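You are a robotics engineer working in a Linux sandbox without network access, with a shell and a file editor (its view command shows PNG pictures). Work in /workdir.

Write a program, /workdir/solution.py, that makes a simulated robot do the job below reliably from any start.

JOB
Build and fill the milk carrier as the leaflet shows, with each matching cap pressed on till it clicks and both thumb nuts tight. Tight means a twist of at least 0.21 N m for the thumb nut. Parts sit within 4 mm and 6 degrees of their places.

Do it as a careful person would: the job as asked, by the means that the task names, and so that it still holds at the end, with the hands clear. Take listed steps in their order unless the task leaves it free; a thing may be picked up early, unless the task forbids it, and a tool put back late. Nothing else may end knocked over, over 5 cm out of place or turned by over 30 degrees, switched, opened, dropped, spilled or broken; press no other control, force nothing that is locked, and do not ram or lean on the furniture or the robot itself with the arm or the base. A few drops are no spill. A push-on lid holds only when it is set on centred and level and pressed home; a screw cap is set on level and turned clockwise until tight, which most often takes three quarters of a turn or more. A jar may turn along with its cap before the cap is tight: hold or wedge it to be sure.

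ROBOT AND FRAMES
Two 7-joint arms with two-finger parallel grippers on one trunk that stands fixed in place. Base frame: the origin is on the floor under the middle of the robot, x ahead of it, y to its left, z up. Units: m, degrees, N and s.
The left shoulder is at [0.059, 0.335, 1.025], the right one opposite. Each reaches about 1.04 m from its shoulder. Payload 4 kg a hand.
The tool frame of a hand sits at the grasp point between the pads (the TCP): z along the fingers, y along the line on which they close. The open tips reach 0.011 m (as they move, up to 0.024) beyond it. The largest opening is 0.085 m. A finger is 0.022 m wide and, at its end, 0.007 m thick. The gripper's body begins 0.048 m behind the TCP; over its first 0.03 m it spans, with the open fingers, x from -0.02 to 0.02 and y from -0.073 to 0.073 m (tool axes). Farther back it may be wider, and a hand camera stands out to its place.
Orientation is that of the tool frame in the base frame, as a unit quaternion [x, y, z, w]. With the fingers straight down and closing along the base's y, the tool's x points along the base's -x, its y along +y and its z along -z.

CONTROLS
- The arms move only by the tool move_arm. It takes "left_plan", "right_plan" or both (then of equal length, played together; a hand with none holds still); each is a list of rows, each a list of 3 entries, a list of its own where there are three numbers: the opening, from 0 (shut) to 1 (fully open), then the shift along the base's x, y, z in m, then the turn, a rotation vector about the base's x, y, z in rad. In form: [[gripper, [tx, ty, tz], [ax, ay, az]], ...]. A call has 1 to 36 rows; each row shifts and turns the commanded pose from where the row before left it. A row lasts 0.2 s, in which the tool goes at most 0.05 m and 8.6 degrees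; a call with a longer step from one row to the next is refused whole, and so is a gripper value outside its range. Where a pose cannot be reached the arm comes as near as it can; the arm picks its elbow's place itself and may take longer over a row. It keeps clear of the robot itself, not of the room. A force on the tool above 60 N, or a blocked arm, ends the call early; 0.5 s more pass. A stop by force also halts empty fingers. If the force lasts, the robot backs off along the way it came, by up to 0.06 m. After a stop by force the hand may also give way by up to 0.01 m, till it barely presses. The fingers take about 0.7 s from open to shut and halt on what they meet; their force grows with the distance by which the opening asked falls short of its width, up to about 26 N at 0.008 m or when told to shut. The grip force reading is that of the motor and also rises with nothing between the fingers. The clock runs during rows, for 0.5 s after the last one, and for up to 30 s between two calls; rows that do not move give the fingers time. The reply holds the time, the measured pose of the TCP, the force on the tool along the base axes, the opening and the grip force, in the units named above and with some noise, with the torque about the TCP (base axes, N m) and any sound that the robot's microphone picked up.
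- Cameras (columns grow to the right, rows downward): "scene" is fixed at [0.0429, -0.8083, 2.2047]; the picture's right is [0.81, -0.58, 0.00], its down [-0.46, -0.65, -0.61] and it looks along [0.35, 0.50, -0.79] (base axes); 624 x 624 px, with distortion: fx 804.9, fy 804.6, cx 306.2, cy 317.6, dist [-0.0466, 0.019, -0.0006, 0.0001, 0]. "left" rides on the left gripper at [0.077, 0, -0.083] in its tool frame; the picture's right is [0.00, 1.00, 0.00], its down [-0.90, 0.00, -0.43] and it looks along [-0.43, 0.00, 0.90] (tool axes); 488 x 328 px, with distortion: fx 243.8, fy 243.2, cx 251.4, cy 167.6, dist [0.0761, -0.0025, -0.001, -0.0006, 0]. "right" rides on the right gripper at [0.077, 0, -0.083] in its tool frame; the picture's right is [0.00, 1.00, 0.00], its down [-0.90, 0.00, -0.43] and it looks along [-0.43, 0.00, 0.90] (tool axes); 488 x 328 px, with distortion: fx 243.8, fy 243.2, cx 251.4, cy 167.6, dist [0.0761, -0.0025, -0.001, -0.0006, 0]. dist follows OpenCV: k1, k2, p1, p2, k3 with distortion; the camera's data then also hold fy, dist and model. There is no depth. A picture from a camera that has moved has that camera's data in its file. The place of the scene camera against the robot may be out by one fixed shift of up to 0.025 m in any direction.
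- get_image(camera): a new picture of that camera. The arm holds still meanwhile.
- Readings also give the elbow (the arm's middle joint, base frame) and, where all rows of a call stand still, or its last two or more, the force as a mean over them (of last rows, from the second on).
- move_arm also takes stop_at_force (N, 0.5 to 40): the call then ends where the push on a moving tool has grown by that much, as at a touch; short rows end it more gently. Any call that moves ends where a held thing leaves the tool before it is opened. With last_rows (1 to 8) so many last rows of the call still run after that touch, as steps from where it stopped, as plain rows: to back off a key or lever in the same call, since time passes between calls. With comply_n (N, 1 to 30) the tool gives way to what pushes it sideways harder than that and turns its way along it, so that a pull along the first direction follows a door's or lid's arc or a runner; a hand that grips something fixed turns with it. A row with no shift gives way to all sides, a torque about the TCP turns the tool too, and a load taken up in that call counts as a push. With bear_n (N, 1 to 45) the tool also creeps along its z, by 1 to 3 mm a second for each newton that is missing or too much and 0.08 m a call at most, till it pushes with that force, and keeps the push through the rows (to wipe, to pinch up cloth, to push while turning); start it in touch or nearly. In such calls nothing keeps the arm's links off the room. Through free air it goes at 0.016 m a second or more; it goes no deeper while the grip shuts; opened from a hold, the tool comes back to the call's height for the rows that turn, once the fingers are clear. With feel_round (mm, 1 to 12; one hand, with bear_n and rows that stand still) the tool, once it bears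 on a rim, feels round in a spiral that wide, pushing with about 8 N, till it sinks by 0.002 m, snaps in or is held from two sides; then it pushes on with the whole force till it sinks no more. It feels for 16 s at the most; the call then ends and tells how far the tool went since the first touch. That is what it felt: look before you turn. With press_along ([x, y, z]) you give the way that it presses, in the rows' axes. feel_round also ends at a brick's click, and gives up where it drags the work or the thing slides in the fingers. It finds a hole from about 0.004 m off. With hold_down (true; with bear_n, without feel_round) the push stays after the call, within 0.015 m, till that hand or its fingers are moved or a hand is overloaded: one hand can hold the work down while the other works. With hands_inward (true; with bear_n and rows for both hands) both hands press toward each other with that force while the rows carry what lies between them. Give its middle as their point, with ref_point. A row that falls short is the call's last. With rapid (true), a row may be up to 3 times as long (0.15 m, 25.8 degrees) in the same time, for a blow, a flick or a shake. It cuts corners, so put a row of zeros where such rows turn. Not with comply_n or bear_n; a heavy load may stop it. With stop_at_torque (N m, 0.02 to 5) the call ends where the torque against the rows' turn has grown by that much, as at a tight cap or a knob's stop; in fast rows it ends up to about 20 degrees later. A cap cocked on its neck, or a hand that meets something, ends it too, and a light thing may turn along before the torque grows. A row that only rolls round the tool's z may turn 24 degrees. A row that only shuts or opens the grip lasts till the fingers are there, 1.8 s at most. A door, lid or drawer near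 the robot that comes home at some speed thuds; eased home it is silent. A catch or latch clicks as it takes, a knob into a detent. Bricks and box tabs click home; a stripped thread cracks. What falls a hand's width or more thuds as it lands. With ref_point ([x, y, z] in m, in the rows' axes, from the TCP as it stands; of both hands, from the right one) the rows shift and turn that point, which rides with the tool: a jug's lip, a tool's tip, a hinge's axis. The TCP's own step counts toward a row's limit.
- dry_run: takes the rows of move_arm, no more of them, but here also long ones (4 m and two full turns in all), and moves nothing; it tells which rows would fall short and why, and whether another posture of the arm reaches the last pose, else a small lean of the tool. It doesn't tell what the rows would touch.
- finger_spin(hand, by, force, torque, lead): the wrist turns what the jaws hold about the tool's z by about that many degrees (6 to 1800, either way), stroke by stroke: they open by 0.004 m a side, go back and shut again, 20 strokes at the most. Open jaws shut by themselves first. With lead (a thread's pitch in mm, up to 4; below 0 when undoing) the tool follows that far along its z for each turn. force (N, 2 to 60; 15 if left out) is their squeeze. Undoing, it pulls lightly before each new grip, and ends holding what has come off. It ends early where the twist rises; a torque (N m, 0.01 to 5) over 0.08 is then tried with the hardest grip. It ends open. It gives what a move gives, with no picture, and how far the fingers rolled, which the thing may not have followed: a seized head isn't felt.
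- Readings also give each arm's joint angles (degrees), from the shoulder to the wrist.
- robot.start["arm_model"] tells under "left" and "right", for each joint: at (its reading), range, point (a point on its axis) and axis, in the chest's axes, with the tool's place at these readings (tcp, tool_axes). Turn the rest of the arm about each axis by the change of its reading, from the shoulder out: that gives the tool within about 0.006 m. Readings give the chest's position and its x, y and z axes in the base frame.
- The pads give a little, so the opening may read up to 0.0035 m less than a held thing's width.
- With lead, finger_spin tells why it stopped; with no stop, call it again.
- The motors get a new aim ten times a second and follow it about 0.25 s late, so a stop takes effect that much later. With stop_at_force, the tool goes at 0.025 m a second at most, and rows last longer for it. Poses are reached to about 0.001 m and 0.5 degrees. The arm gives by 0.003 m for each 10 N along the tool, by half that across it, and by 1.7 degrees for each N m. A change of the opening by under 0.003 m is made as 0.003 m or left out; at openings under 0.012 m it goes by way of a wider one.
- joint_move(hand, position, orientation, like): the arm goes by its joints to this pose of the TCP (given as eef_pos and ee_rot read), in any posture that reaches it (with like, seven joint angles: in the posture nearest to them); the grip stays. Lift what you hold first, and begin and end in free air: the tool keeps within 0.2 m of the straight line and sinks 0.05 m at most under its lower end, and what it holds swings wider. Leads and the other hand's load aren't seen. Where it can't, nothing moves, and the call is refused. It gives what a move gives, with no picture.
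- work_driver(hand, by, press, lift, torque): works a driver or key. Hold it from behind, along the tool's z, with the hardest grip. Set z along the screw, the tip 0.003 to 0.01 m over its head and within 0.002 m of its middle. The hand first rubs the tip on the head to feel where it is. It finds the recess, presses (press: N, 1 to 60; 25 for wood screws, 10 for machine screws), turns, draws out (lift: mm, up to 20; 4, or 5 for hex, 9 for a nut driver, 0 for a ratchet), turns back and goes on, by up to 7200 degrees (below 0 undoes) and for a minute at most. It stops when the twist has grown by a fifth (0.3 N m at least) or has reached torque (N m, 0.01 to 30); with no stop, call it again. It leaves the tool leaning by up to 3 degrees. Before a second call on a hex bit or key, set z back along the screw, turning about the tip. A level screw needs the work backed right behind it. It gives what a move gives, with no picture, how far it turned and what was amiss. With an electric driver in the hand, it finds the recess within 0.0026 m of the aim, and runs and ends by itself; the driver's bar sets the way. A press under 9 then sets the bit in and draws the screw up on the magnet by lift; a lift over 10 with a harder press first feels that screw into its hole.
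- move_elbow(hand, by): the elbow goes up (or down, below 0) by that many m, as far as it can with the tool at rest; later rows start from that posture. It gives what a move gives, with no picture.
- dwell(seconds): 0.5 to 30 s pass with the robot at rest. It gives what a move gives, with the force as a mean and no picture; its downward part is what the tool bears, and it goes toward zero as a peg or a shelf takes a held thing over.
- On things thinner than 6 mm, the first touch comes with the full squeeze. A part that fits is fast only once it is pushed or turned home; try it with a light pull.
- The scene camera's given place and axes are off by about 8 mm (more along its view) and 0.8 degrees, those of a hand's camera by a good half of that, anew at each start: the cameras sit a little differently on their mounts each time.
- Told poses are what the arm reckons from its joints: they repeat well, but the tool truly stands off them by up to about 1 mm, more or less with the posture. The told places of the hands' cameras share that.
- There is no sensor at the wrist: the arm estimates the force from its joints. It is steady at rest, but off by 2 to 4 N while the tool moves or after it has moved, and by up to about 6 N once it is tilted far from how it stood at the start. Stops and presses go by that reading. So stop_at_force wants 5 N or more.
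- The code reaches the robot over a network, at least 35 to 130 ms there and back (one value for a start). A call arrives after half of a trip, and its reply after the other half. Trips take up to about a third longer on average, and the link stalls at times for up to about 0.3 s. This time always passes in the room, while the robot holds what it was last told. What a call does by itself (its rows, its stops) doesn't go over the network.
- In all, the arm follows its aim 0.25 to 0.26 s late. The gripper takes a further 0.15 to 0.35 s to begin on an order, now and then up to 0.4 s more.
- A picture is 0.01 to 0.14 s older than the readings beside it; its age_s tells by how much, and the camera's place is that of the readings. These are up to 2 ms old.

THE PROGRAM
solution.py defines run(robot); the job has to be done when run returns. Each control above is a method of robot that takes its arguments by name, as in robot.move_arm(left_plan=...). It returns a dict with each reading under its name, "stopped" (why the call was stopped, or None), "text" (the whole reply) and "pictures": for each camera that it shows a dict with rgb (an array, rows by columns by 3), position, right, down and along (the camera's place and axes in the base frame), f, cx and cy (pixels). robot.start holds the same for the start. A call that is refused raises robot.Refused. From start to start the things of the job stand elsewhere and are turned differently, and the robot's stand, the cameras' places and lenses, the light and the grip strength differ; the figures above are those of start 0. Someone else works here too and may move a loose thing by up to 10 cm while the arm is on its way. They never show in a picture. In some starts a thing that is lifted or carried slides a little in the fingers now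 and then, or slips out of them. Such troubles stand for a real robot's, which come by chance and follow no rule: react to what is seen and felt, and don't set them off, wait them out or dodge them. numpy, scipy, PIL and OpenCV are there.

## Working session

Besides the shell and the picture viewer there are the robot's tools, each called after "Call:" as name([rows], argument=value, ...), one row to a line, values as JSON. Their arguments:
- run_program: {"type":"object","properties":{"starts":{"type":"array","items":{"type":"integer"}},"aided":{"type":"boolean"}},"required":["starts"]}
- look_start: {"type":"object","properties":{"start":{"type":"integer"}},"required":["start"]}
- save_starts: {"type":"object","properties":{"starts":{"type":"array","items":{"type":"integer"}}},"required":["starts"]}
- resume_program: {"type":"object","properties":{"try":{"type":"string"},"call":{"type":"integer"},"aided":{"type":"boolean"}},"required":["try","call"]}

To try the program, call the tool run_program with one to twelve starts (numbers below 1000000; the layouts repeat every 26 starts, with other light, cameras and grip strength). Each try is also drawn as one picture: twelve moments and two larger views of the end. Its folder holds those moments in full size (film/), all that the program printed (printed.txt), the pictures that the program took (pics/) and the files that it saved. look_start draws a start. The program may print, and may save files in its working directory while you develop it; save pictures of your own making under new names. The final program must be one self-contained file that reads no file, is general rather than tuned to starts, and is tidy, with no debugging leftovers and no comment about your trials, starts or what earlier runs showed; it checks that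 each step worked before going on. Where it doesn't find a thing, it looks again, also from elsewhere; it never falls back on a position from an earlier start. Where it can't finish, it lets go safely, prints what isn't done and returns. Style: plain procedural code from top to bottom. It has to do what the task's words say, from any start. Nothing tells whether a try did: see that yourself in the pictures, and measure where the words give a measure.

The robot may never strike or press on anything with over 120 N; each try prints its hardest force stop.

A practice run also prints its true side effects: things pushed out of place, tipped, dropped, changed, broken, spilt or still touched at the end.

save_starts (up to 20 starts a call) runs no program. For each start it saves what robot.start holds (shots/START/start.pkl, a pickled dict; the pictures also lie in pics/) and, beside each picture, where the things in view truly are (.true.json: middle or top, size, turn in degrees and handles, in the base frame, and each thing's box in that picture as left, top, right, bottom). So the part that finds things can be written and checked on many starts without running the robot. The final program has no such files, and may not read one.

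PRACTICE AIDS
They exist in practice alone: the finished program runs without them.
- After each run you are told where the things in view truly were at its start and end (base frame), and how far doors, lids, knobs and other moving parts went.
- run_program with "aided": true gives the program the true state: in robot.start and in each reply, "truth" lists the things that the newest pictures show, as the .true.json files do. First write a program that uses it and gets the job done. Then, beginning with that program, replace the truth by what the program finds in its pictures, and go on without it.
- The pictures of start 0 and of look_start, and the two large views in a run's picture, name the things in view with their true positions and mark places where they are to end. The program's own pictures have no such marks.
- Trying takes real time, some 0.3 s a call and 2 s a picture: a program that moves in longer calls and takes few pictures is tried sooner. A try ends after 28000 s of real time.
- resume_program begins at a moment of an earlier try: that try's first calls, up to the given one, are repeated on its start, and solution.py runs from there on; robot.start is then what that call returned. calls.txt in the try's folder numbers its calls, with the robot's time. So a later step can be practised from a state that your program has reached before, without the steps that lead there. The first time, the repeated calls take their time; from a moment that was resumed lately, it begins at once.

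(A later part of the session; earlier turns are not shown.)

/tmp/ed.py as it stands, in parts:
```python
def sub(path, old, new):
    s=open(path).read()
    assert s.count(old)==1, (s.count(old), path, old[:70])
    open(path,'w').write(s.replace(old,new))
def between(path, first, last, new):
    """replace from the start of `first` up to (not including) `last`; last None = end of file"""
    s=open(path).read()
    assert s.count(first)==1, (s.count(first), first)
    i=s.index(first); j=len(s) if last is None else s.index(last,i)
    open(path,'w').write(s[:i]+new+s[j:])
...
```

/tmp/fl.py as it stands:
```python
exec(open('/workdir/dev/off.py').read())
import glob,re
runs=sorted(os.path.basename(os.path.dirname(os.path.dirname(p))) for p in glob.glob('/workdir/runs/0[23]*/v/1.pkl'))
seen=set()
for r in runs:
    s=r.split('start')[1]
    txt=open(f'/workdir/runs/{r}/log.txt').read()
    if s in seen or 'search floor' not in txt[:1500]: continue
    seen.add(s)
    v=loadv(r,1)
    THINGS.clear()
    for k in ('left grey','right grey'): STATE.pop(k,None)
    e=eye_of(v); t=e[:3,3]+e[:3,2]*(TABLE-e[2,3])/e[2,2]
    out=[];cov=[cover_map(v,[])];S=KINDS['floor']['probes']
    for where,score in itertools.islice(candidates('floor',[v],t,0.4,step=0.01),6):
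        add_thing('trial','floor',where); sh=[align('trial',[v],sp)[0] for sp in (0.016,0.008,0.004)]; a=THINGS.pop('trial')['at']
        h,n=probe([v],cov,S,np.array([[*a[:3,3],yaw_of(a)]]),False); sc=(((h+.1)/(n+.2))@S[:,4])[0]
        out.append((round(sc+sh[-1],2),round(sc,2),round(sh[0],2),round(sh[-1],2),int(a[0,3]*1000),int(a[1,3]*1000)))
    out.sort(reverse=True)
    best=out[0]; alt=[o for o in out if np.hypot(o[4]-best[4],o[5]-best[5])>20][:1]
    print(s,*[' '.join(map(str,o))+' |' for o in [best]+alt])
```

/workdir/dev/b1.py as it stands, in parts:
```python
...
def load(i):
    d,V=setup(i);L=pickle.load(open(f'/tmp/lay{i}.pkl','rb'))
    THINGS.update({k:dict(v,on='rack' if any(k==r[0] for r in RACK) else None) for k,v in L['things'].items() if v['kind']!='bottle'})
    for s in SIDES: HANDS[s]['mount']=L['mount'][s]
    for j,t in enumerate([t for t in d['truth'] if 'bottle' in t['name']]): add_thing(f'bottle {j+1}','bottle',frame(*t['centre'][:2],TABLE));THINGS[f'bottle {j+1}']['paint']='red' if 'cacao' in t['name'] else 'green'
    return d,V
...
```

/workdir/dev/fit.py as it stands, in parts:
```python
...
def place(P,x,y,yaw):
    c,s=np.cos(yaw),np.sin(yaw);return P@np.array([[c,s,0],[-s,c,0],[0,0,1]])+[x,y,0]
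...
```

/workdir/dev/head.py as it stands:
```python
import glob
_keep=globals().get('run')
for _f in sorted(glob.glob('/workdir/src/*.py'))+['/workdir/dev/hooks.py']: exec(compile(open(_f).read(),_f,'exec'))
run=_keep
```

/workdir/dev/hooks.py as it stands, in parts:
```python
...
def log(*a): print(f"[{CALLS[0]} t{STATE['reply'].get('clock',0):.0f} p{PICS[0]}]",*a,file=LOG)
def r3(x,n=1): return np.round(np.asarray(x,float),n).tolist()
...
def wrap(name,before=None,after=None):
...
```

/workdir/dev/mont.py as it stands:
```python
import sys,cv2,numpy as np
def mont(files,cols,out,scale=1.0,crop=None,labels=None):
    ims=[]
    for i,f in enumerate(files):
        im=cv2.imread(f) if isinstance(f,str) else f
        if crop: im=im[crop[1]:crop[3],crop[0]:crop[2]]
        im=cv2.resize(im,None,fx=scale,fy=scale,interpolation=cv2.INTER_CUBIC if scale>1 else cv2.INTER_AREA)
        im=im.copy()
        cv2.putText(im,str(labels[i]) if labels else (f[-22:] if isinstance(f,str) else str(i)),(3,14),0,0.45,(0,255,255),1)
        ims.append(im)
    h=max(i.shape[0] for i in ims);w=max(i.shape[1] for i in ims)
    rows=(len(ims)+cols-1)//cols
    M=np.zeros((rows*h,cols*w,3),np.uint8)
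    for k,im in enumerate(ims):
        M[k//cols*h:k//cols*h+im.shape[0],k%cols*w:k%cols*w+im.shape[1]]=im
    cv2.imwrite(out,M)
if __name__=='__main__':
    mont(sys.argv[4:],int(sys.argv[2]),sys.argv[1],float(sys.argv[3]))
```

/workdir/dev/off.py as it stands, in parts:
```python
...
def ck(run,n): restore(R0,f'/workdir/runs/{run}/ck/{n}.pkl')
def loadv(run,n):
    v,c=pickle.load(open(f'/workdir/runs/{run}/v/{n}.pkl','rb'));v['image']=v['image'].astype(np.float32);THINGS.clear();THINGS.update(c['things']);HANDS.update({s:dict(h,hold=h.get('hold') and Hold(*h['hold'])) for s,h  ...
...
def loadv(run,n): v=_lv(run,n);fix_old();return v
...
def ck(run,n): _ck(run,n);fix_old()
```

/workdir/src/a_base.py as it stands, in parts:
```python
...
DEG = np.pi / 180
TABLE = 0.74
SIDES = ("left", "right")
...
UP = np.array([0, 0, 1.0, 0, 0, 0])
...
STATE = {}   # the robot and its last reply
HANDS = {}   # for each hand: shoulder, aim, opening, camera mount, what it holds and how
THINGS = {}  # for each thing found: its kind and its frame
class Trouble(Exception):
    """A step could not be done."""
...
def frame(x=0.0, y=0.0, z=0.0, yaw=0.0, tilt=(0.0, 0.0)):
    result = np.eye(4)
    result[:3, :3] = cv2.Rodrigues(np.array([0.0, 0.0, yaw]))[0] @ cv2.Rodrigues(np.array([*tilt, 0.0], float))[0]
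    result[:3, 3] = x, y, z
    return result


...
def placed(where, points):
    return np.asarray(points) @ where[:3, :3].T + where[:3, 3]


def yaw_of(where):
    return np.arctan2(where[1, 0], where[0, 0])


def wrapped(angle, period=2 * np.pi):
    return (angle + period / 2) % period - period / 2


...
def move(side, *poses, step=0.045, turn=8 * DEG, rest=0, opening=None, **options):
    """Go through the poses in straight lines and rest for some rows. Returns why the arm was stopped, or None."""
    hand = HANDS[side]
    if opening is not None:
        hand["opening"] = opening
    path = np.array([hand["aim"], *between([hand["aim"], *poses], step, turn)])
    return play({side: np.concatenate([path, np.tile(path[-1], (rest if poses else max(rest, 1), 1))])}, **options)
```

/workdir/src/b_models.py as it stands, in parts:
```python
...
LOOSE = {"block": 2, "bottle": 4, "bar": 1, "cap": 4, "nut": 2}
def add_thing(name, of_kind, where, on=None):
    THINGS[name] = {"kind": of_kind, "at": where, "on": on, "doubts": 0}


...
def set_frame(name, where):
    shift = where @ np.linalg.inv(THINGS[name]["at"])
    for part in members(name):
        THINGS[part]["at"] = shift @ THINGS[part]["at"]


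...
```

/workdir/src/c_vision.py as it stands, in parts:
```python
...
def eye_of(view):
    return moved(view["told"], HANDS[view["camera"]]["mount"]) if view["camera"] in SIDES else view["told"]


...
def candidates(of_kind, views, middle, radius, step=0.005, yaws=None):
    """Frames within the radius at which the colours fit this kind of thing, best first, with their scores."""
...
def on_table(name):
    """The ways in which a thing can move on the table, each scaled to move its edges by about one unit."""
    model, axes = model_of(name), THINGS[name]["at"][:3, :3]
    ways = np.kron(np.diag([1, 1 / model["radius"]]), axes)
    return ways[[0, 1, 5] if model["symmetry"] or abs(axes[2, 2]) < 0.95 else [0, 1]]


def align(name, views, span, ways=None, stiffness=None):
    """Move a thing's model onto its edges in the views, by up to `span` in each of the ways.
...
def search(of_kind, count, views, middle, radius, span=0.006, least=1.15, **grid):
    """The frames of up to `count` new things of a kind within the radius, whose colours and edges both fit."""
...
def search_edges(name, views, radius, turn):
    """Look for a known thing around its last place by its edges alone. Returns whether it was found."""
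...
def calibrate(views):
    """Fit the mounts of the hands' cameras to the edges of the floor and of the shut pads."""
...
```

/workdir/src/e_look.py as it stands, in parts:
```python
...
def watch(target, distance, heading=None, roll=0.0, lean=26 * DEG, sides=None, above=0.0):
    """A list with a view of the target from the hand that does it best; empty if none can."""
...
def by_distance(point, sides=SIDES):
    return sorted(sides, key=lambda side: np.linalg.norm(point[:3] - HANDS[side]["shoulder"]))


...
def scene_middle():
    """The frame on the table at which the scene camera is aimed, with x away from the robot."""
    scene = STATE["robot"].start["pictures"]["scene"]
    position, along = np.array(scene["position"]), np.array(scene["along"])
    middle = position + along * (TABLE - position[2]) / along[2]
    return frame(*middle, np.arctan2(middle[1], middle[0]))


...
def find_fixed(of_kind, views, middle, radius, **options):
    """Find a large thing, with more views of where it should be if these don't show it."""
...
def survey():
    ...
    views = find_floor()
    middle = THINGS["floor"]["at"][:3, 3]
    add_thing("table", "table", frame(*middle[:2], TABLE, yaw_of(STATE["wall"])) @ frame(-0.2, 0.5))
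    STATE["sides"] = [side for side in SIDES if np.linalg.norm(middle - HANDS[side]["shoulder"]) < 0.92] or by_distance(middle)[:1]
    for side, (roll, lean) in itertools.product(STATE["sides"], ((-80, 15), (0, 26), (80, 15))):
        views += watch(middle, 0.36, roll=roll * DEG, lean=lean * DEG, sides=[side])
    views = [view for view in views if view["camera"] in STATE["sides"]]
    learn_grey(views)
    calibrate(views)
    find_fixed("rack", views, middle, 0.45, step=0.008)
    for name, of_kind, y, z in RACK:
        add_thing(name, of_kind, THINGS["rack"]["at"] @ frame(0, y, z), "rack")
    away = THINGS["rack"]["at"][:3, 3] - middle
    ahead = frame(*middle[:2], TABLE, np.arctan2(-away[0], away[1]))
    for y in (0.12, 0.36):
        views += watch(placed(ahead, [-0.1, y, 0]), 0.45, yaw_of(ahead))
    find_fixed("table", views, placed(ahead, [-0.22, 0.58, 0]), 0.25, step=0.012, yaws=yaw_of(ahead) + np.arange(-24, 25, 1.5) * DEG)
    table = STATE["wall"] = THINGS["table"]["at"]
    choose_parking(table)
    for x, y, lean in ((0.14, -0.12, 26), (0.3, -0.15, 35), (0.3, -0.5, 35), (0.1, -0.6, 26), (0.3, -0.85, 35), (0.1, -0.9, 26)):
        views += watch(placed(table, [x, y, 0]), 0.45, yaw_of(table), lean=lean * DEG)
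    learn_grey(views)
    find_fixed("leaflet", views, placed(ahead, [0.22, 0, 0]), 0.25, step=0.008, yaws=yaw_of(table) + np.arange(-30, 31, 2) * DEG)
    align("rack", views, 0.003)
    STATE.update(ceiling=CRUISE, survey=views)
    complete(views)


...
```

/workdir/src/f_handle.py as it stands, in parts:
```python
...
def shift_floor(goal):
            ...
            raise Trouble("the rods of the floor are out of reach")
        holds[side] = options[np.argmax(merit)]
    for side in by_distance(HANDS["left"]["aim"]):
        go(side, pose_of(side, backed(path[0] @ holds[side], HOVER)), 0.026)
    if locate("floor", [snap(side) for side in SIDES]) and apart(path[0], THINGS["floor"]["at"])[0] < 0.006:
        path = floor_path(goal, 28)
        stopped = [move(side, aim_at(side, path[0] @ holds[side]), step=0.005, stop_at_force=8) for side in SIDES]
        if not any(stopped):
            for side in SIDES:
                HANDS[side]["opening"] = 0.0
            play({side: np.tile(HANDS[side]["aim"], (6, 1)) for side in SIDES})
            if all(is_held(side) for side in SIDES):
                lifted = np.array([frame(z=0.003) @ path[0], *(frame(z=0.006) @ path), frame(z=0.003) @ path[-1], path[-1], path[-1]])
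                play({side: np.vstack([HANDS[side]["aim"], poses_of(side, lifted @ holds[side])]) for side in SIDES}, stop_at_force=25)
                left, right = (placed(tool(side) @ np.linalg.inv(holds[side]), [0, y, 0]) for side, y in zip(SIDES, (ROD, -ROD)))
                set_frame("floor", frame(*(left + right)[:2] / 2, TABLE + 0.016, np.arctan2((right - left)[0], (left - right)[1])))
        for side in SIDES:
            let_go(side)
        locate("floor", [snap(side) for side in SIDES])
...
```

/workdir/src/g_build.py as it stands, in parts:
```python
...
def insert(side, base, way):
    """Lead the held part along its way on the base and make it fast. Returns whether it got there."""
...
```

```bash
cd /workdir; sed -i 's/sh=\[align(.trial.,\[v\],sp)\[0\] for sp in (0.016,0.008,0.004)\]/sh=[align("trial",[v],0.012)[0],align("trial",[v],0.008,np.vstack([on_table("trial"),np.eye(6)[2]]))[0]]/' /tmp/fl.py; sed -i 's/round(sc+sh\[-1\],2),round(sc,2)/round(max(sc,score)+sh[-1],2),round(score,2),round(sc,2)/; s/o\[4\]-best\[4\],o\[5\]-best\[5\]/o[5]-best[5],o[6]-best[6]/' /tmp/fl.py; OMP_NUM_THREADS=1 python3 /tmp/fl.py
```

```text
0 1.86 0.87 0.87 0.99 0.99 700 13 | 1.33 0.68 0.6 0.62 0.65 759 441 |
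15 1.24 0.67 0.53 0.5 0.57 497 614 | 1.01 0.67 0.49 0.32 0.34 538 625 |
8 1.89 0.89 0.89 0.83 1.0 402 -592 | 1.31 0.73 0.76 0.46 0.55 532 -463 |
60 1.84 0.85 0.85 0.82 0.99 406 -590 | 1.2 0.7 0.67 0.44 0.51 536 -460 |
78 1.83 0.82 0.83 0.71 1.0 692 21 | 1.32 0.75 0.65 0.58 0.57 736 293 |
79 1.64 0.92 0.92 0.71 0.72 703 -8 | 1.25 0.76 0.64 0.5 0.49 714 172 |
81 1.89 0.89 0.89 0.58 1.0 713 -94 | 1.25 0.71 0.49 0.52 0.54 688 209 |
82 1.92 0.92 0.92 0.82 1.0 705 -28 | 1.29 0.75 0.59 0.55 0.54 701 183 |
83 1.88 0.74 0.88 1.0 1.0 695 41 | 1.07 0.67 0.72 0.35 0.35 712 222 |
84 1.92 0.76 0.92 0.56 1.0 700 -36 | 1.31 0.73 0.42 0.3 0.58 707 189 |
1 1.89 0.89 0.89 1.0 1.0 707 -2 | 1.35 0.74 0.5 0.55 0.61 726 196 |
10 1.85 0.85 0.78 0.97 1.0 706 -80 | 1.05 0.7 0.62 0.31 0.35 702 102 |
12 1.88 0.88 0.88 0.91 1.0 438 -619 | 1.19 0.71 0.4 0.4 0.48 658 -488 |
2 1.58 0.89 0.89 0.62 0.69 709 -80 | 1.22 0.71 0.5 0.53 0.52 695 109 |
3 1.92 0.85 0.92 0.99 1.0 720 -88 | 1.16 0.68 0.59 0.34 0.48 671 91 |
4 1.92 0.92 0.92 1.0 1.0 705 -28 | 1.13 0.74 0.63 0.42 0.4 705 197 |
5 1.92 0.8 0.92 0.57 1.0 697 33 | 1.26 0.7 0.57 0.56 0.56 766 206 |
9 1.87 0.87 0.87 0.73 1.0 685 -17 | 1.36 0.68 0.61 0.66 0.68 704 409 |
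105 1.92 0.9 0.92 0.69 1.0 711 -8 | 1.36 0.7 0.7 0.6 0.66 748 383 |
106 1.92 0.92 0.92 1.0 1.0 709 -80 | 1.29 0.78 0.83 0.42 0.46 705 104 |
107 1.89 0.89 0.89 1.0 1.0 712 -89 | 1.26 0.78 0.71 0.49 0.48 650 207 |
108 1.84 0.84 0.84 1.0 1.0 698 -29 | 1.3 0.71 0.71 0.59 0.59 696 118 |
109 1.9 0.83 0.9 1.0 1.0 700 35 | 1.43 0.72 0.41 0.31 0.71 771 468 |
110 1.92 0.92 0.83 0.99 1.0 700 -31 | 1.3 0.71 0.54 0.51 0.6 667 197 |
111 1.85 0.85 0.85 0.72 1.0 709 -80 | 1.5 0.66 0.53 0.86 0.84 763 233 |
112 1.9 0.9 0.88 0.72 1.0 410 -587 | 1.24 0.69 0.59 0.53 0.55 620 -417 |
116 1.91 0.85 0.92 0.64 0.99 443 -631 | 1.4 0.69 0.66 0.7 0.71 760 -352 |
119 1.88 0.88 0.86 0.89 1.0 625 436 | 1.46 0.69 0.59 0.74 0.77 493 566 |
123 1.81 0.86 0.85 0.83 0.95 398 -604 | 1.14 0.72 0.6 0.26 0.43 564 -506 |
126 1.89 0.92 0.83 0.97 0.97 430 -630 | 1.49 0.83 0.54 0.64 0.66 637 -442 |
130 1.92 0.85 0.92 0.62 1.0 697 17 | 1.24 0.69 0.69 0.56 0.54 733 414 |
131 1.82 0.82 0.82 0.72 1.0 711 -12 | 1.33 0.72 0.7 0.59 0.61 748 386 |
132 1.92 0.92 0.92 0.93 1.0 710 -76 | 1.4 0.85 0.76 0.57 0.56 705 105 |
133 1.89 0.82 0.89 1.0 1.0 715 -90 | 1.15 0.71 0.57 0.43 0.43 694 94 |
134 1.5 0.9 0.76 0.6 0.6 709 -18 | 1.27 0.8 0.62 0.46 0.47 699 204 |
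135 1.9 0.79 0.9 0.66 1.0 693 44 | 1.24 0.75 0.59 0.49 0.49 764 219 |
136 1.92 0.92 0.92 1.0 1.0 703 -31 | 1.31 0.71 0.55 0.43 0.6 725 202 |
137 1.88 0.82 0.88 0.99 1.0 701 -80 | 1.2 0.66 0.46 0.32 0.53 830 222 |
138 1.74 0.72 0.74 1.0 1.0 406 -584 | 0.98 0.7 0.62 0.24 0.28 492 -497 |
139 1.89 0.9 0.9 0.99 0.99 689 -6 | 1.14 0.7 0.67 0.35 0.44 690 287 |
140 1.83 0.76 0.83 0.66 1.0 700 -80 | 1.22 0.68 0.57 0.48 0.54 733 341 |
141 1.36 0.67 0.57 0.68 0.69 746 239 | 1.15 0.7 0.5 0.41 0.45 813 173 |
142 1.92 0.92 0.92 1.0 1.0 442 -623 | 1.33 0.79 0.75 0.53 0.54 688 -425 |
143 1.74 0.74 0.74 0.88 1.0 711 -82 | 1.16 0.68 0.64 0.5 0.48 731 81 |
144 1.79 0.72 0.79 0.69 1.0 695 -95 | 1.07 0.71 0.72 0.29 0.35 717 74 |
145 1.31 0.68 0.53 0.59 0.63 484 631 | 1.15 0.69 0.52 0.42 0.46 567 607 |
146 1.38 0.77 0.51 0.61 0.61 754 196 | 1.22 0.69 0.6 0.57 0.54 725 330 |
147 1.92 0.78 0.92 0.97 1.0 682 68 | 1.21 0.76 0.55 0.43 0.45 681 261 |
```

```bash
cd /workdir; sed -n '/^def build/,$p' src/g_build.py; grep -n "wall 0.0[0-9]" runs/036_start14[04]/log.txt | cut -c1-230 | head -20; for r in runs/036_start*; do echo $(basename $r) $(grep -c snap $r/log.txt) $(grep -c "torque asked" $r/log.txt) $(grep -o "hardest press[^,}]*" $r/log.txt | tail -1) $(grep -o "the hardest at [0-9]* N" $r/log.txt | tail -1); done
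```

```text
def build():
    """Do the steps that are left. Both nuts are started before either is tightened, so that the bar stays level."""
    for step in itertools.islice(steps(), len(members("floor")) - 1, None):
        seat_part(*step)
    first, second = sorted(named("nut"), key=lambda name: apart(tool("left"), THINGS[name]["at"])[0])
    for name in (first, second, first):
        tighten(name)


def clear_hands():
    """Put back what a hand still holds, and draw both hands back."""
    for side in sorted(SIDES, key=lambda side: not HANDS[side]["holds"]):
        try:
            if HANDS[side]["holds"]:
                put_back(side)
            park(side)
        except Dropped as dropped:
            recover(*dropped.args)
            park(side)


def give_up(reason):
    """Lower what is still held until it rests, let it go and tell what is left to do."""
    for side, hand in HANDS.items():
        if hand["holds"]:
            ease_off(side)
        if hand["aim"][2] < 1.05:
            move(side, within_reach(side, hand["aim"] + UP * (1.05 - hand["aim"][2])), step=0.005, stop_at_force=8)
    seated = [THINGS[name]["kind"] for name in members("floor")[1:]]
    left = [f"{len(seats) - seated.count(of_kind)} x {of_kind}" for of_kind, seats in SEATS.items() if seated.count(of_kind) < len(seats)]
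    print(f"Not finished: {reason}. Not in place: {', '.join(left) or 'nothing'}. The thumb nuts are not known to be tight.")


def run(robot):
    begin(robot)
    reason, done = None, False
    for _ in range(4):
        try:
            if "survey" in STATE:
                clear_hands()
                complete(STATE["survey"])
            else:
                survey()
            if not done:
                make_room()
                build()
                done = True
            return clear_hands()
        except Exception as trouble:
            reason = trouble
    if not done:
        give_up(reason)
runs/036_start140/log.txt:16:   [21 t51] move_arm left 7 {} pos[619.2, 302.7, 1081.8] F[1.5, -1.1, 0.6] op0.0 j[8, 16, 10, 86, -9, 52, 14] ez1.43 wall 0.09  
runs/036_start144/log.txt:17:   [22 t51] move_arm left 7 {} pos[629.7, 286.7, 1081.2] F[0.9, -0.5, -0.5] op0.0 j[-3, 18, -7, 84, -2, 52, 9] ez1.43 wall 0.07  
036_start132 4 3
036_start133 4 3
036_start138 4 3
036_start139 4 3
036_start140 4 3
036_start141 0 0 the hardest at 64 N
036_start142 4 3
036_start143 4 3
036_start144 4 3
036_start145 4 3
036_start146 0 0 hardest press of base
036_start147 4 3
```

```bash
cd /workdir; cat > /tmp/fx.py <<'E'
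exec(open('/workdir/dev/off.py').read())
import glob,re
runs=sorted(os.path.basename(os.path.dirname(os.path.dirname(p))) for p in glob.glob('/workdir/runs/03[2346]*/v/1.pkl'))
seen=set();R=[]
for r in runs:
    s=r.split('start')[1]
    txt=open(f'/workdir/runs/{r}/log.txt').read()
    if s in seen or 'search floor' not in txt[:1500] or s in('141','145','146'): continue
    seen.add(s);R.append((r,s,txt))
def merits(kind,views,mid,rad,**g):
    out=[]
    for where,score in itertools.islice(candidates(kind,views,mid,rad,**g),6):
        add_thing('trial',kind,where); sh=align('trial',views,0.012)[0]; a=THINGS.pop('trial')['at']; out.append((score+sh,score,sh,a))
    out.sort(key=lambda o:-o[0])
    if not out: return 'none',None
    b=out[0];alt=[o for o in out if np.linalg.norm((o[3]-b[3])[:2,3])>0.015 or abs(wrapped(yaw_of(o[3])-yaw_of(b[3])))>.1][:1]
    return f"{b[1]:.2f}+{b[2]:.2f}={b[0]:.2f} alt {alt[0][0] if alt else 0:.2f}",b[3]
for r,s,txt in R[int(sys.argv[1])::2]:
    p={k:int(re.search(r'p(\d+)\] search '+k,txt).group(1)) for k in('rack','table','leaflet')}
    V=[loadv(r,n) for n in range(1,p['leaflet']+1)]
    loadv(r,p['rack']+1); sides=STATE['sides']; V=[v for v in V if v['camera'] in sides or v['n']>p['rack']]
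    for n in list(THINGS):
        if n not in('floor','table'): del THINGS[n]
    mid=THINGS['floor']['at'][:3,3]; vs=[v for v in V if v['n']<=p['rack']]
    fs=align('floor',vs,0.003)[0]
    a,rk=merits('rack',vs,mid,0.45,step=0.008)
    loadv(r,p['table']); away=THINGS['rack']['at'][:3,3]-mid; ahead=frame(*mid[:2],TABLE,np.arctan2(-away[0],away[1]))
    vs=[v for v in V if v['n']<=p['table']]
    b,tb=merits('table',vs,placed(ahead,[-0.22,0.58,0]),0.25,step=0.012,yaws=yaw_of(ahead)+np.arange(-24,25,1.5)*DEG)
    loadv(r,p['leaflet']); table=THINGS['table']['at']
    c,lf=merits('leaflet',V,placed(ahead,[0.22,0,0]),0.25,step=0.008,yaws=yaw_of(table)+np.arange(-30,31,2)*DEG)
    print(s,f'floor {fs:.2f} | rack',a,'| table',b,r3((np.linalg.inv(ahead)@table)[:2,3]*100,0),round(yaw_of(np.linalg.inv(ahead)@table)/DEG),'| leaf',c,flush=True)
E
(OMP_NUM_THREADS=1 python3 /tmp/fx.py 0 > /tmp/fx0.txt 2>&1 &  OMP_NUM_THREADS=1 python3 /tmp/fx.py 1 > /tmp/fx1.txt 2>&1; wait); cat /tmp/fx0.txt /tmp/fx1.txt
```

```text
0 floor 1.00 | rack 0.93+0.85=1.77 alt 1.64 | table 0.90+0.98=1.88 alt 1.50 [-33.0, 50.0] 13 | leaf 0.98+1.00=1.98 alt 1.70
10 floor 0.99 | rack 0.92+0.80=1.71 alt 1.52 | table 0.92+0.92=1.85 alt 1.53 [-29.0, 53.0] 8 | leaf 0.98+1.00=1.98 alt 1.70
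Traceback (most recent call last):
  File "/tmp/fx.py", line 19, in <module>
    p={k:int(re.search(r'p(\d+)\] search '+k,txt).group(1)) for k in('rack','table','leaflet')}
             ^^^^^^^^^^^^^^^^^^^^^^^^^^^^^^^^^^^^^^^^^^
AttributeError: 'NoneType' object has no attribute 'group'
1 floor 0.98 | rack 0.90+0.81=1.71 alt 1.51 | table 0.94+0.79=1.73 alt 1.53 [-31.0, 50.0] 9 | leaf 0.96+0.88=1.84 alt 1.59
12 floor 1.00 | rack 0.88+0.89=1.77 alt 1.54 | table 0.86+0.80=1.66 alt 1.54 [-31.0, 52.0] 10 | leaf 0.92+0.97=1.90 alt 1.76
2 floor 1.00 | rack 0.91+0.89=1.81 alt 1.63 | table 0.88+0.90=1.78 alt 1.70 [-21.0, 57.0] -2 | leaf 0.96+0.96=1.92 alt 1.76
4 floor 1.00 | rack 0.89+0.89=1.78 alt 1.59 | table 0.93+0.91=1.84 alt 1.78 [-24.0, 55.0] 2 | leaf 0.98+0.91=1.89 alt 1.67
9 floor 1.00 | rack 0.85+0.91=1.76 alt 1.63 | table 0.91+0.93=1.84 alt 1.15 [-24.0, 58.0] 4 | leaf 0.98+0.91=1.89 alt 1.65
106 floor 0.95 | rack 0.87+0.90=1.77 alt 1.65 | table 0.88+0.72=1.60 alt 1.57 [-21.0, 57.0] -2 | leaf 0.96+0.78=1.74 alt 1.62
108 floor 0.94 | rack 0.90+0.80=1.70 alt 1.56 | table 0.92+0.80=1.72 alt 1.70 [-24.0, 57.0] 2 | leaf 0.98+0.65=1.63 alt 1.44
110 floor 1.00 | rack 0.90+0.87=1.77 alt 1.58 | table 0.90+0.89=1.78 alt 1.76 [-18.0, 57.0] -4 | leaf 0.95+0.88=1.83 alt 1.58
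112 floor 1.00 | rack 0.80+0.91=1.71 alt 1.21 | table 0.85+0.89=1.75 alt 1.64 [-25.0, 55.0] 3 | leaf 0.96+0.84=1.80 alt 1.46
119 floor 1.00 | rack 0.85+0.78=1.64 alt 1.53 | table 0.85+0.94=1.79 alt 1.50 [-27.0, 54.0] 5 | leaf 0.93+0.91=1.84 alt 1.64
126 floor 1.00 | rack 0.82+0.92=1.74 alt 1.71 | table 0.82+0.91=1.73 alt 1.68 [-21.0, 57.0] 0 | leaf 0.92+0.76=1.68 alt 1.23
131 floor 0.90 | rack 0.89+0.85=1.74 alt 1.57 | table 0.90+0.84=1.75 alt 1.61 [-31.0, 50.0] 9 | leaf 0.96+0.80=1.76 alt 1.58
133 floor 1.00 | rack 0.87+0.91=1.78 alt 1.61 | table 0.86+0.87=1.73 alt 1.51 [-14.0, 60.0] -10 | leaf 0.97+1.00=1.97 alt 1.78
135 floor 1.00 | rack 0.90+0.75=1.65 alt 1.50 | table 0.88+0.93=1.81 alt 1.60 [-32.0, 49.0] 12 | leaf 0.98+0.97=1.95 alt 1.74
137 floor 1.00 | rack 0.83+0.95=1.78 alt 1.70 | table 0.89+0.83=1.73 alt 1.65 [-27.0, 54.0] 5 | leaf 0.96+0.85=1.82 alt 1.68
138 floor 1.00 | rack 0.92+0.81=1.72 alt 1.61 | table 0.91+0.81=1.72 alt 1.44 [-25.0, 56.0] 3 | leaf 0.96+0.95=1.91 alt 1.62
140 floor 1.00 | rack 0.93+0.76=1.69 alt 1.39 | table 0.90+0.92=1.82 alt 1.51 [-29.0, 53.0] 8 | leaf 0.98+0.95=1.93 alt 1.77
143 floor 0.94 | rack 0.93+0.84=1.77 alt 1.71 | table 0.92+0.69=1.60 alt 1.45 [-27.0, 54.0] 5 | leaf 0.98+0.72=1.70 alt 1.46
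147 floor 0.99 | rack 0.89+0.84=1.73 alt 1.20 | table 0.93+0.81=1.74 alt 1.48 [-21.0, 56.0] 2 | leaf 0.95+0.76=1.71 alt 1.19
```

```bash
cd /workdir; cat > /tmp/rk.py <<'E'
exec(open('/workdir/dev/off.py').read())
import glob,re
runs=sorted(os.path.basename(os.path.dirname(os.path.dirname(p))) for p in glob.glob('/workdir/runs/03[346]*/v/1.pkl'))
seen=set();R=[]
for r in runs:
    s=r.split('start')[1]
    txt=open(f'/workdir/runs/{r}/log.txt').read()
    if s in seen or 'search floor' not in txt[:1500] or s in('141','145','146'): continue
    seen.add(s);R.append((r,s,txt))
for r,s,txt in R[int(sys.argv[1])::2]:
    ck(r,int(re.search(r'CHECKPOINT (\d+) survey',txt).group(1)));V=STATE['survey']
    for n in list(THINGS):
        if THINGS[n]['kind'] in LOOSE: del THINGS[n]
    t=THINGS['rack']['at'];out=[f"{align('rack',V,0.003)[0]:.2f}"]
    for d in ((0,0,0),(0,0.032,0),(0.025,0,0.03),(-0.01,-0.03,-0.03)):
        set_frame('rack',t@frame(d[0],d[1],0,d[2]));t0=time.time();sh0=align('rack',V,0.003)[0];set_frame('rack',t@frame(d[0],d[1],0,d[2]));ok=search_edges('rack',V,0.04,4*DEG)
        out.append(f"{sh0:.2f} {ok:d} {np.linalg.norm((THINGS['rack']['at']-t)[:3,3])*1000:.1f} {time.time()-t0:.0f}s")
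    print(s,*out,sep=' | ',flush=True)
E
(OMP_NUM_THREADS=1 timeout 500 python3 /tmp/rk.py 0 > /tmp/fx0.txt 2>&1 &  OMP_NUM_THREADS=1 timeout 500 python3 /tmp/rk.py 1 > /tmp/fx1.txt 2>&1; wait); cat /tmp/fx0.txt /tmp/fx1.txt; tail -25 /tmp/o0.txt | cut -c1-60,110-220 | grep -v " ok " ; grep -c " ok " /tmp/o0.txt; wc -l /tmp/o0.txt; grep -v " ok " /tmp/o0.txt | cut -c1-200
```

```text
105 | 0.82 | 0.82 1 0.0 24s | 0.44 1 0.0 19s | 0.44 1 0.0 18s | 0.31 1 0.0 18s
107 | 0.77 | 0.77 1 0.0 24s | 0.40 1 0.0 17s | 0.37 1 0.0 16s | 0.25 1 0.0 16s
109 | 0.85 | 0.85 1 0.0 24s | 0.41 1 0.0 18s | 0.43 1 0.0 20s | 0.31 1 0.0 20s
111 | 0.88 | 0.88 1 0.0 25s | 0.42 1 0.0 15s | 0.45 1 0.0 12s | 0.31 1 0.0 15s
116 | 0.84 | 0.84 1 0.0 11s | 0.40 1 0.0 9s | 0.43 1 0.0 9s | 0.29 1 0.0 10s
123 | 0.88 | 0.88 1 0.0 12s | 0.47 1 0.0 9s | 0.44 1 0.0 10s | 0.32 1 0.0 10s
130 | 0.79 | 0.79 1 0.0 16s | 0.43 1 0.1 13s | 0.42 1 0.1 12s | 0.35 1 0.1 13s
132 | 0.82 | 0.82 1 0.0 15s | 0.42 1 0.0 12s | 0.43 1 0.0 12s | 0.31 1 0.0 12s
106 | 0.79 | 0.79 1 0.2 36s | 0.41 1 0.2 23s | 0.42 1 0.2 23s | 0.29 1 0.2 23s
108 | 0.82 | 0.82 1 0.0 22s | 0.45 1 0.0 18s | 0.45 1 0.0 22s | 0.36 1 0.0 20s
110 | 0.88 | 0.88 1 0.0 27s | 0.48 1 0.0 19s | 0.47 1 0.0 18s | 0.33 1 0.0 19s
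112 | 0.89 | 0.89 1 0.0 21s | 0.40 1 0.0 11s | 0.42 1 0.0 10s | 0.25 1 0.0 10s
119 | 0.89 | 0.89 1 0.0 14s | 0.46 1 0.0 10s | 0.44 1 0.0 10s | 0.33 1 0.0 10s
126 | 0.85 | 0.85 1 0.0 12s | 0.47 1 0.0 9s | 0.49 1 0.0 10s | 0.37 1 0.0 10s
131 | 0.76 | 0.76 1 0.1 16s | 0.41 1 0.1 12s | 0.42 1 0.1 12s | 0.36 1 0.1 13s
75 L 13 short divider 1 [90.0, 0.0] None TROUBLE the short dt_part', 'g', 'set_aside'] 11s calls 10 jm 0 wall 19 j6 48 j2 17 -j6 -77 -j7 -41 -j5 -24 -sw -37 | A:shortdivid
86
90 /tmp/o0.txt
25 L 21 bar 1 [90.0, 0.0] None TROUBLE the bar could not be moved to a better place ['seat_part', 'g', 'set_aside'] 56s calls 60 jm 0 wall 31 j6 65 j2 16 -j6 -86 -j7 -4 -j5 -6 -sw -10 | A:bar1 A1:nut1
45 L 8 end board 2 [-90.0, 0.0] floor TROUBLE the end board could not be moved to a better place ['seat_part', 'g', 'set_aside'] 20s calls 21 jm 0 wall 46 j6 47 j2 17 -j6 -88 -j7 -79 -j5 -30 -sw -48 |
58 L 22 block 1 [90.0, 0.0] None TROUBLE the block could not be moved to a better place ['seat_part', 'g', 'set_aside'] 12s calls 9 jm 0 wall 63 j6 39 j2 14 -j6 -71 -j7 -23 -j5 -22 -sw -29 | A:block1 
75 L 13 short divider 1 [90.0, 0.0] None TROUBLE the short divider could not be moved to a better place ['seat_part', 'g', 'set_aside'] 11s calls 10 jm 0 wall 19 j6 48 j2 17 -j6 -77 -j7 -41 -j5 -24 -s
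```

```bash
cd /workdir; python3 - <<'E'
exec(open('/workdir/dev/ed.py').read())
between(E,'def find_floor():','def find_fixed(','''def floor_merit(view, where):
    """How well the edges of the carrier's floor fit near a frame, and that place. The camera's mount isn't known yet, so the height is left free."""
    add_thing("floor", "floor", where)
    align("floor", [view], 0.012)
    where = THINGS["floor"]["at"]
    share = align("floor", [view], 0.012, np.insert(on_table("floor"), 2, UP, 0))[0]
    del THINGS["floor"]
    return share, where


def find_floor():
    """Look where the scene camera is aimed, and then around there, until the carrier's floor shows beyond doubt."""
    ahead, most, best = scene_middle(), 1.3, None
    for x, y, roll in ((0, 0, 0), (-0.05, 0, 60), (0, 0, -60), (-0.08, -0.15, 0), (-0.08, 0.1, 0), (0.1, 0, 0), (0, -0.3, 0)):
        target = placed(ahead, [x, y, 0])
        for view in watch(target, 0.45, roll=roll * DEG, sides=by_distance(target)[:1], above=12 * DEG):
            for where, score in itertools.islice(candidates("floor", [view], target, 0.4, 0.01), 6):
                share, where = floor_merit(view, where)
                if score + share > most:
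                    most, best = score + share, where
        if most > 1.68:
            break
    if best is None:
        raise Trouble("the carrier's floor was not found")
    add_thing("floor", "floor", best @ frame(yaw=np.pi * (np.cos(yaw_of(best) - yaw_of(ahead)) < 0)))


''')
E
sed -n '/^def between/,/^$/p' dev/ed.py; cat dev/ed.py; sed -n '/^def floor_merit/,/^def find_loose/p' src/e_look.py
```

```text
def between(path, first, last, new):
    """replace from the start of `first` up to (not including) `last`; last None = end of file"""
    s=open(path).read()
    assert s.count(first)==1, (s.count(first), first)
    i=s.index(first); j=len(s) if last is None else s.index(last,i)
    open(path,'w').write(s[:i]+new+s[j:])
A,B,C,D,E,F,G=['/workdir/src/'+n+'.py' for n in 'a_base b_models c_vision d_plan e_look f_handle g_build'.split()]
def sub(path, old, new):
    s=open(path).read()
    assert s.count(old)==1, (s.count(old), path, old[:70])
    open(path,'w').write(s.replace(old,new))
def between(path, first, last, new):
    """replace from the start of `first` up to (not including) `last`; last None = end of file"""
    s=open(path).read()
    assert s.count(first)==1, (s.count(first), first)
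    i=s.index(first); j=len(s) if last is None else s.index(last,i)
    open(path,'w').write(s[:i]+new+s[j:])
A,B,C,D,E,F,G=['/workdir/src/'+n+'.py' for n in 'a_base b_models c_vision d_plan e_look f_handle g_build'.split()]
def floor_merit(view, where):
    """How well the edges of the carrier's floor fit near a frame, and that place. The camera's mount isn't known yet, so the height is left free."""
    add_thing("floor", "floor", where)
    align("floor", [view], 0.012)
    where = THINGS["floor"]["at"]
    share = align("floor", [view], 0.012, np.insert(on_table("floor"), 2, UP, 0))[0]
    del THINGS["floor"]
    return share, where


def find_floor():
    """Look where the scene camera is aimed, and then around there, until the carrier's floor shows beyond doubt."""
    ahead, most, best = scene_middle(), 1.3, None
    for x, y, roll in ((0, 0, 0), (-0.05, 0, 60), (0, 0, -60), (-0.08, -0.15, 0), (-0.08, 0.1, 0), (0.1, 0, 0), (0, -0.3, 0)):
        target = placed(ahead, [x, y, 0])
        for view in watch(target, 0.45, roll=roll * DEG, sides=by_distance(target)[:1], above=12 * DEG):
            for where, score in itertools.islice(candidates("floor", [view], target, 0.4, 0.01), 6):
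                share, where = floor_merit(view, where)
                if score + share > most:
                    most, best = score + share, where
        if most > 1.68:
            break
    if best is None:
        raise Trouble("the carrier's floor was not found")
    add_thing("floor", "floor", best @ frame(yaw=np.pi * (np.cos(yaw_of(best) - yaw_of(ahead)) < 0)))


def find_fixed(of_kind, views, middle, radius, **options):
    """Find a large thing, with more views of where it should be if these don't show it."""
    for distance, roll in ((0.45, 0), (0.5, 40 * DEG), (0.5, -40 * DEG), (None, None)):
        found = search(of_kind, 1, views, middle, radius, span=0.012, least=0.85, **options)
        if found:
            return add_thing(of_kind, of_kind, found[0])
        views += watch(middle, distance, roll=roll) if distance else []
    raise Trouble(f"the {of_kind} was not found")


def find_loose(views):
```

```bash
cd /workdir; python3 - <<'E'
exec(open('/workdir/dev/ed.py').read())
sub(E,'''    ahead, most, best = scene_middle(), 1.3, None
''','''    ahead, views, most, best = scene_middle(), [], 1.3, None
''')
sub(E,'''above=12 * DEG):
            for where, score''','''above=12 * DEG):
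            views.append(view)
            for where, score''')
sub(E,'''yaw_of(ahead)) < 0)))
''','''yaw_of(ahead)) < 0)))
    return views
''')
sub(E,'''    for side in SIDES:
        move(side, np.array([*HANDS[side]["aim"][:2], 1.04''','''    for side in SIDES:
        HANDS[side]["mount"] = np.zeros(6)
        move(side, np.array([*HANDS[side]["aim"][:2], 1.04''')
sub(E,'''    calibrate(views)
    find_fixed("rack"''','''    calibrate(views)
    if align("floor", views, 0.003)[0] < 0.65:
        raise Trouble("the views of the carrier's floor don't agree")
    find_fixed("rack"''')
sub(E,'''    align("rack", views, 0.003)
    STATE.update''','''    if align("rack", views, 0.003)[0] < 0.6 and not search_edges("rack", views, 0.05, 5 * DEG):
        raise Trouble("the boards were not found in the rack")
    STATE.update''')
E
cat > /tmp/fl.py <<'E'
exec(open('/workdir/dev/off.py').read())
import glob,re
runs=sorted(os.path.basename(os.path.dirname(os.path.dirname(p))) for p in glob.glob('/workdir/runs/0[23]*/v/1.pkl'))
seen=set();res=[]
for r in runs:
    s=r.split('start')[1]
    txt=open(f'/workdir/runs/{r}/log.txt').read()
    if s in seen or 'search floor' not in txt[:1500]: continue
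    seen.add(s)
    v=loadv(r,1)
    THINGS.clear()
    for k in ('left grey','right grey'): STATE.pop(k,None)
    e=eye_of(v); t=e[:3,3]+e[:3,2]*(TABLE-e[2,3])/e[2,2]
    out=[]
    for where,score in itertools.islice(candidates('floor',[v],t,0.4,step=0.01),6):
        sh,a=floor_merit(v,where)
        out.append((round(score+sh,2),int(a[0,3]*1000),int(a[1,3]*1000)))
    out.sort(reverse=True)
    best=out[0]; alt=[o for o in out if np.hypot(o[1]-best[1],o[2]-best[2])>20][:1]
    res.append(f"{s}:{best[0]}/{alt[0][0]}")
print(*res)
E
OMP_NUM_THREADS=1 python3 /tmp/fl.py; cat dev/make.py; ls dev
```

```text
0:1.86/1.26 15:1.24/0.99 8:1.89/1.27 60:1.84/1.19 78:1.82/1.32 79:1.92/1.26 81:1.89/1.27 82:1.92/1.29 83:1.74/1.04 84:1.76/1.26 1:1.89/1.36 10:1.85/1.03 12:1.88/1.2 2:1.89/1.24 3:1.85/1.11 4:1.92/1.14 5:1.8/1.36 9:1.87/1.35 105:1.9/1.33 106:1.92/1.23 107:1.89/1.3 108:1.84/1.35 109:1.83/1.19 110:1.92/1.36 111:1.85/1.5 112:1.9/1.28 116:1.84/1.4 119:1.88/1.46 123:1.81/1.16 126:1.89/1.42 130:1.85/1.36 131:1.82/1.33 132:1.92/1.4 133:1.82/1.15 134:1.9/1.29 135:1.79/1.22 136:1.92/1.48 137:1.82/1.19 138:1.72/0.98 139:1.89/1.29 140:1.76/1.26 141:1.38/1.17 142:1.92/1.33 143:1.74/1.16 144:1.72/1.18 145:1.31/1.13 146:1.42/1.21 147:1.78/1.2
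import sys,glob,re
parts=[open(f).read().strip('\n') for f in sorted(glob.glob('/workdir/src/*.py'))]
text='\n\n\n'.join(parts)+'\n'
if len(sys.argv)>1:
    text+='\n\n'+open('/workdir/dev/hooks.py').read()+'\n'+open('/workdir/dev/wrapper.py').read()
    for extra in sys.argv[2:]: text+='\n'+open(extra).read()
open('/workdir/solution.py','w').write(text)
print(len(text.splitlines()),'lines')
__pycache__
b1.py
b2.py
b3.py
b4.py
c1.py
c2.py
cal0.pkl
data.py
e1.py
e10.py
e11.py
e12.py
e13.py
e14.py
e15.py
e16.py
e17.py
e18.py
e19.py
e2.py
e20.py
e21.py
e22.py
e23.py
e24.py
e25.py
e26.py
e27.py
e28.py
e29.py
e3.py
e4.py
e5.py
e6.py
e7.py
e8.py
e9.py
ed.py
f2.py
f3.py
fd.py
fd.sh
fe.py
feas.py
fit.py
head.py
hooks.py
inject.py
k1.py
kin.py
lg.sh
lib.py
m1.png
m2.png
make.py
mont.py
off.py
ov.py
p1.py
p2.py
raw.py
resume.txt
routes.py
sets.py
show.py
sim.py
sim2.sh
sim3.py
slid.py
survey_data.py
t1.py
t2.py
t3.py
vis.py
wrapper.py
x1.py
x2.py
x3.py
x4.py
x5.py
```

```bash
cd /workdir; sed -i 's/if most > 1.68:/if most > 1.65:/' src/e_look.py; python3 - <<'E'
import json,glob
f=sorted(glob.glob('/workdir/shots/*/pics/*scene*.true.json')+glob.glob('/workdir/shots/*/*scene*.true.json'))[0]
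d=json.load(open(f)); d=d if isinstance(d,list) else d[list(d)[0]]
print([t['name'] for t in d]); print(d[0])
E
cat > dev/sv.py <<'E'
TR={}
wrap('snap',None,lambda *a:TR.update({t['name']:t for t in STATE.get('truth',[])}))
def make_room():
    out=[]
    for t in TR.values():
        for key,k in (('floor','floor'),('end b','end board'),('side b','side board'),('long','long divider'),('short','short divider'),('block','block'),('cap','cap'),('bottle','bottle'),('bar','bar'),('nut','nut')):
            if key in t['name']:
                paint='red' if 'red' in t['name'] or 'cacao' in t['name'] else 'green'
                c=[(placed(T['at'],[0,0.003 if k=='end board' else 0,0])[:2]-t['centre'][:2])*1000 for T in THINGS.values() if T['kind']==k and T.get('paint',paint)==paint]
                out.append((round(float(min(np.linalg.norm(c,axis=1))),1),t['name']));break
    print('worst',sorted(out)[-1],len(out),r3(THINGS['table']['at'][:2,3]*1000,0))
def build(): pass
E
python3 dev/make.py dev dev/sv.py
```

```text
2726 linesTraceback (most recent call last):
  File "<stdin>", line 4, in <module>
TypeError: 'float' object is not iterable
```

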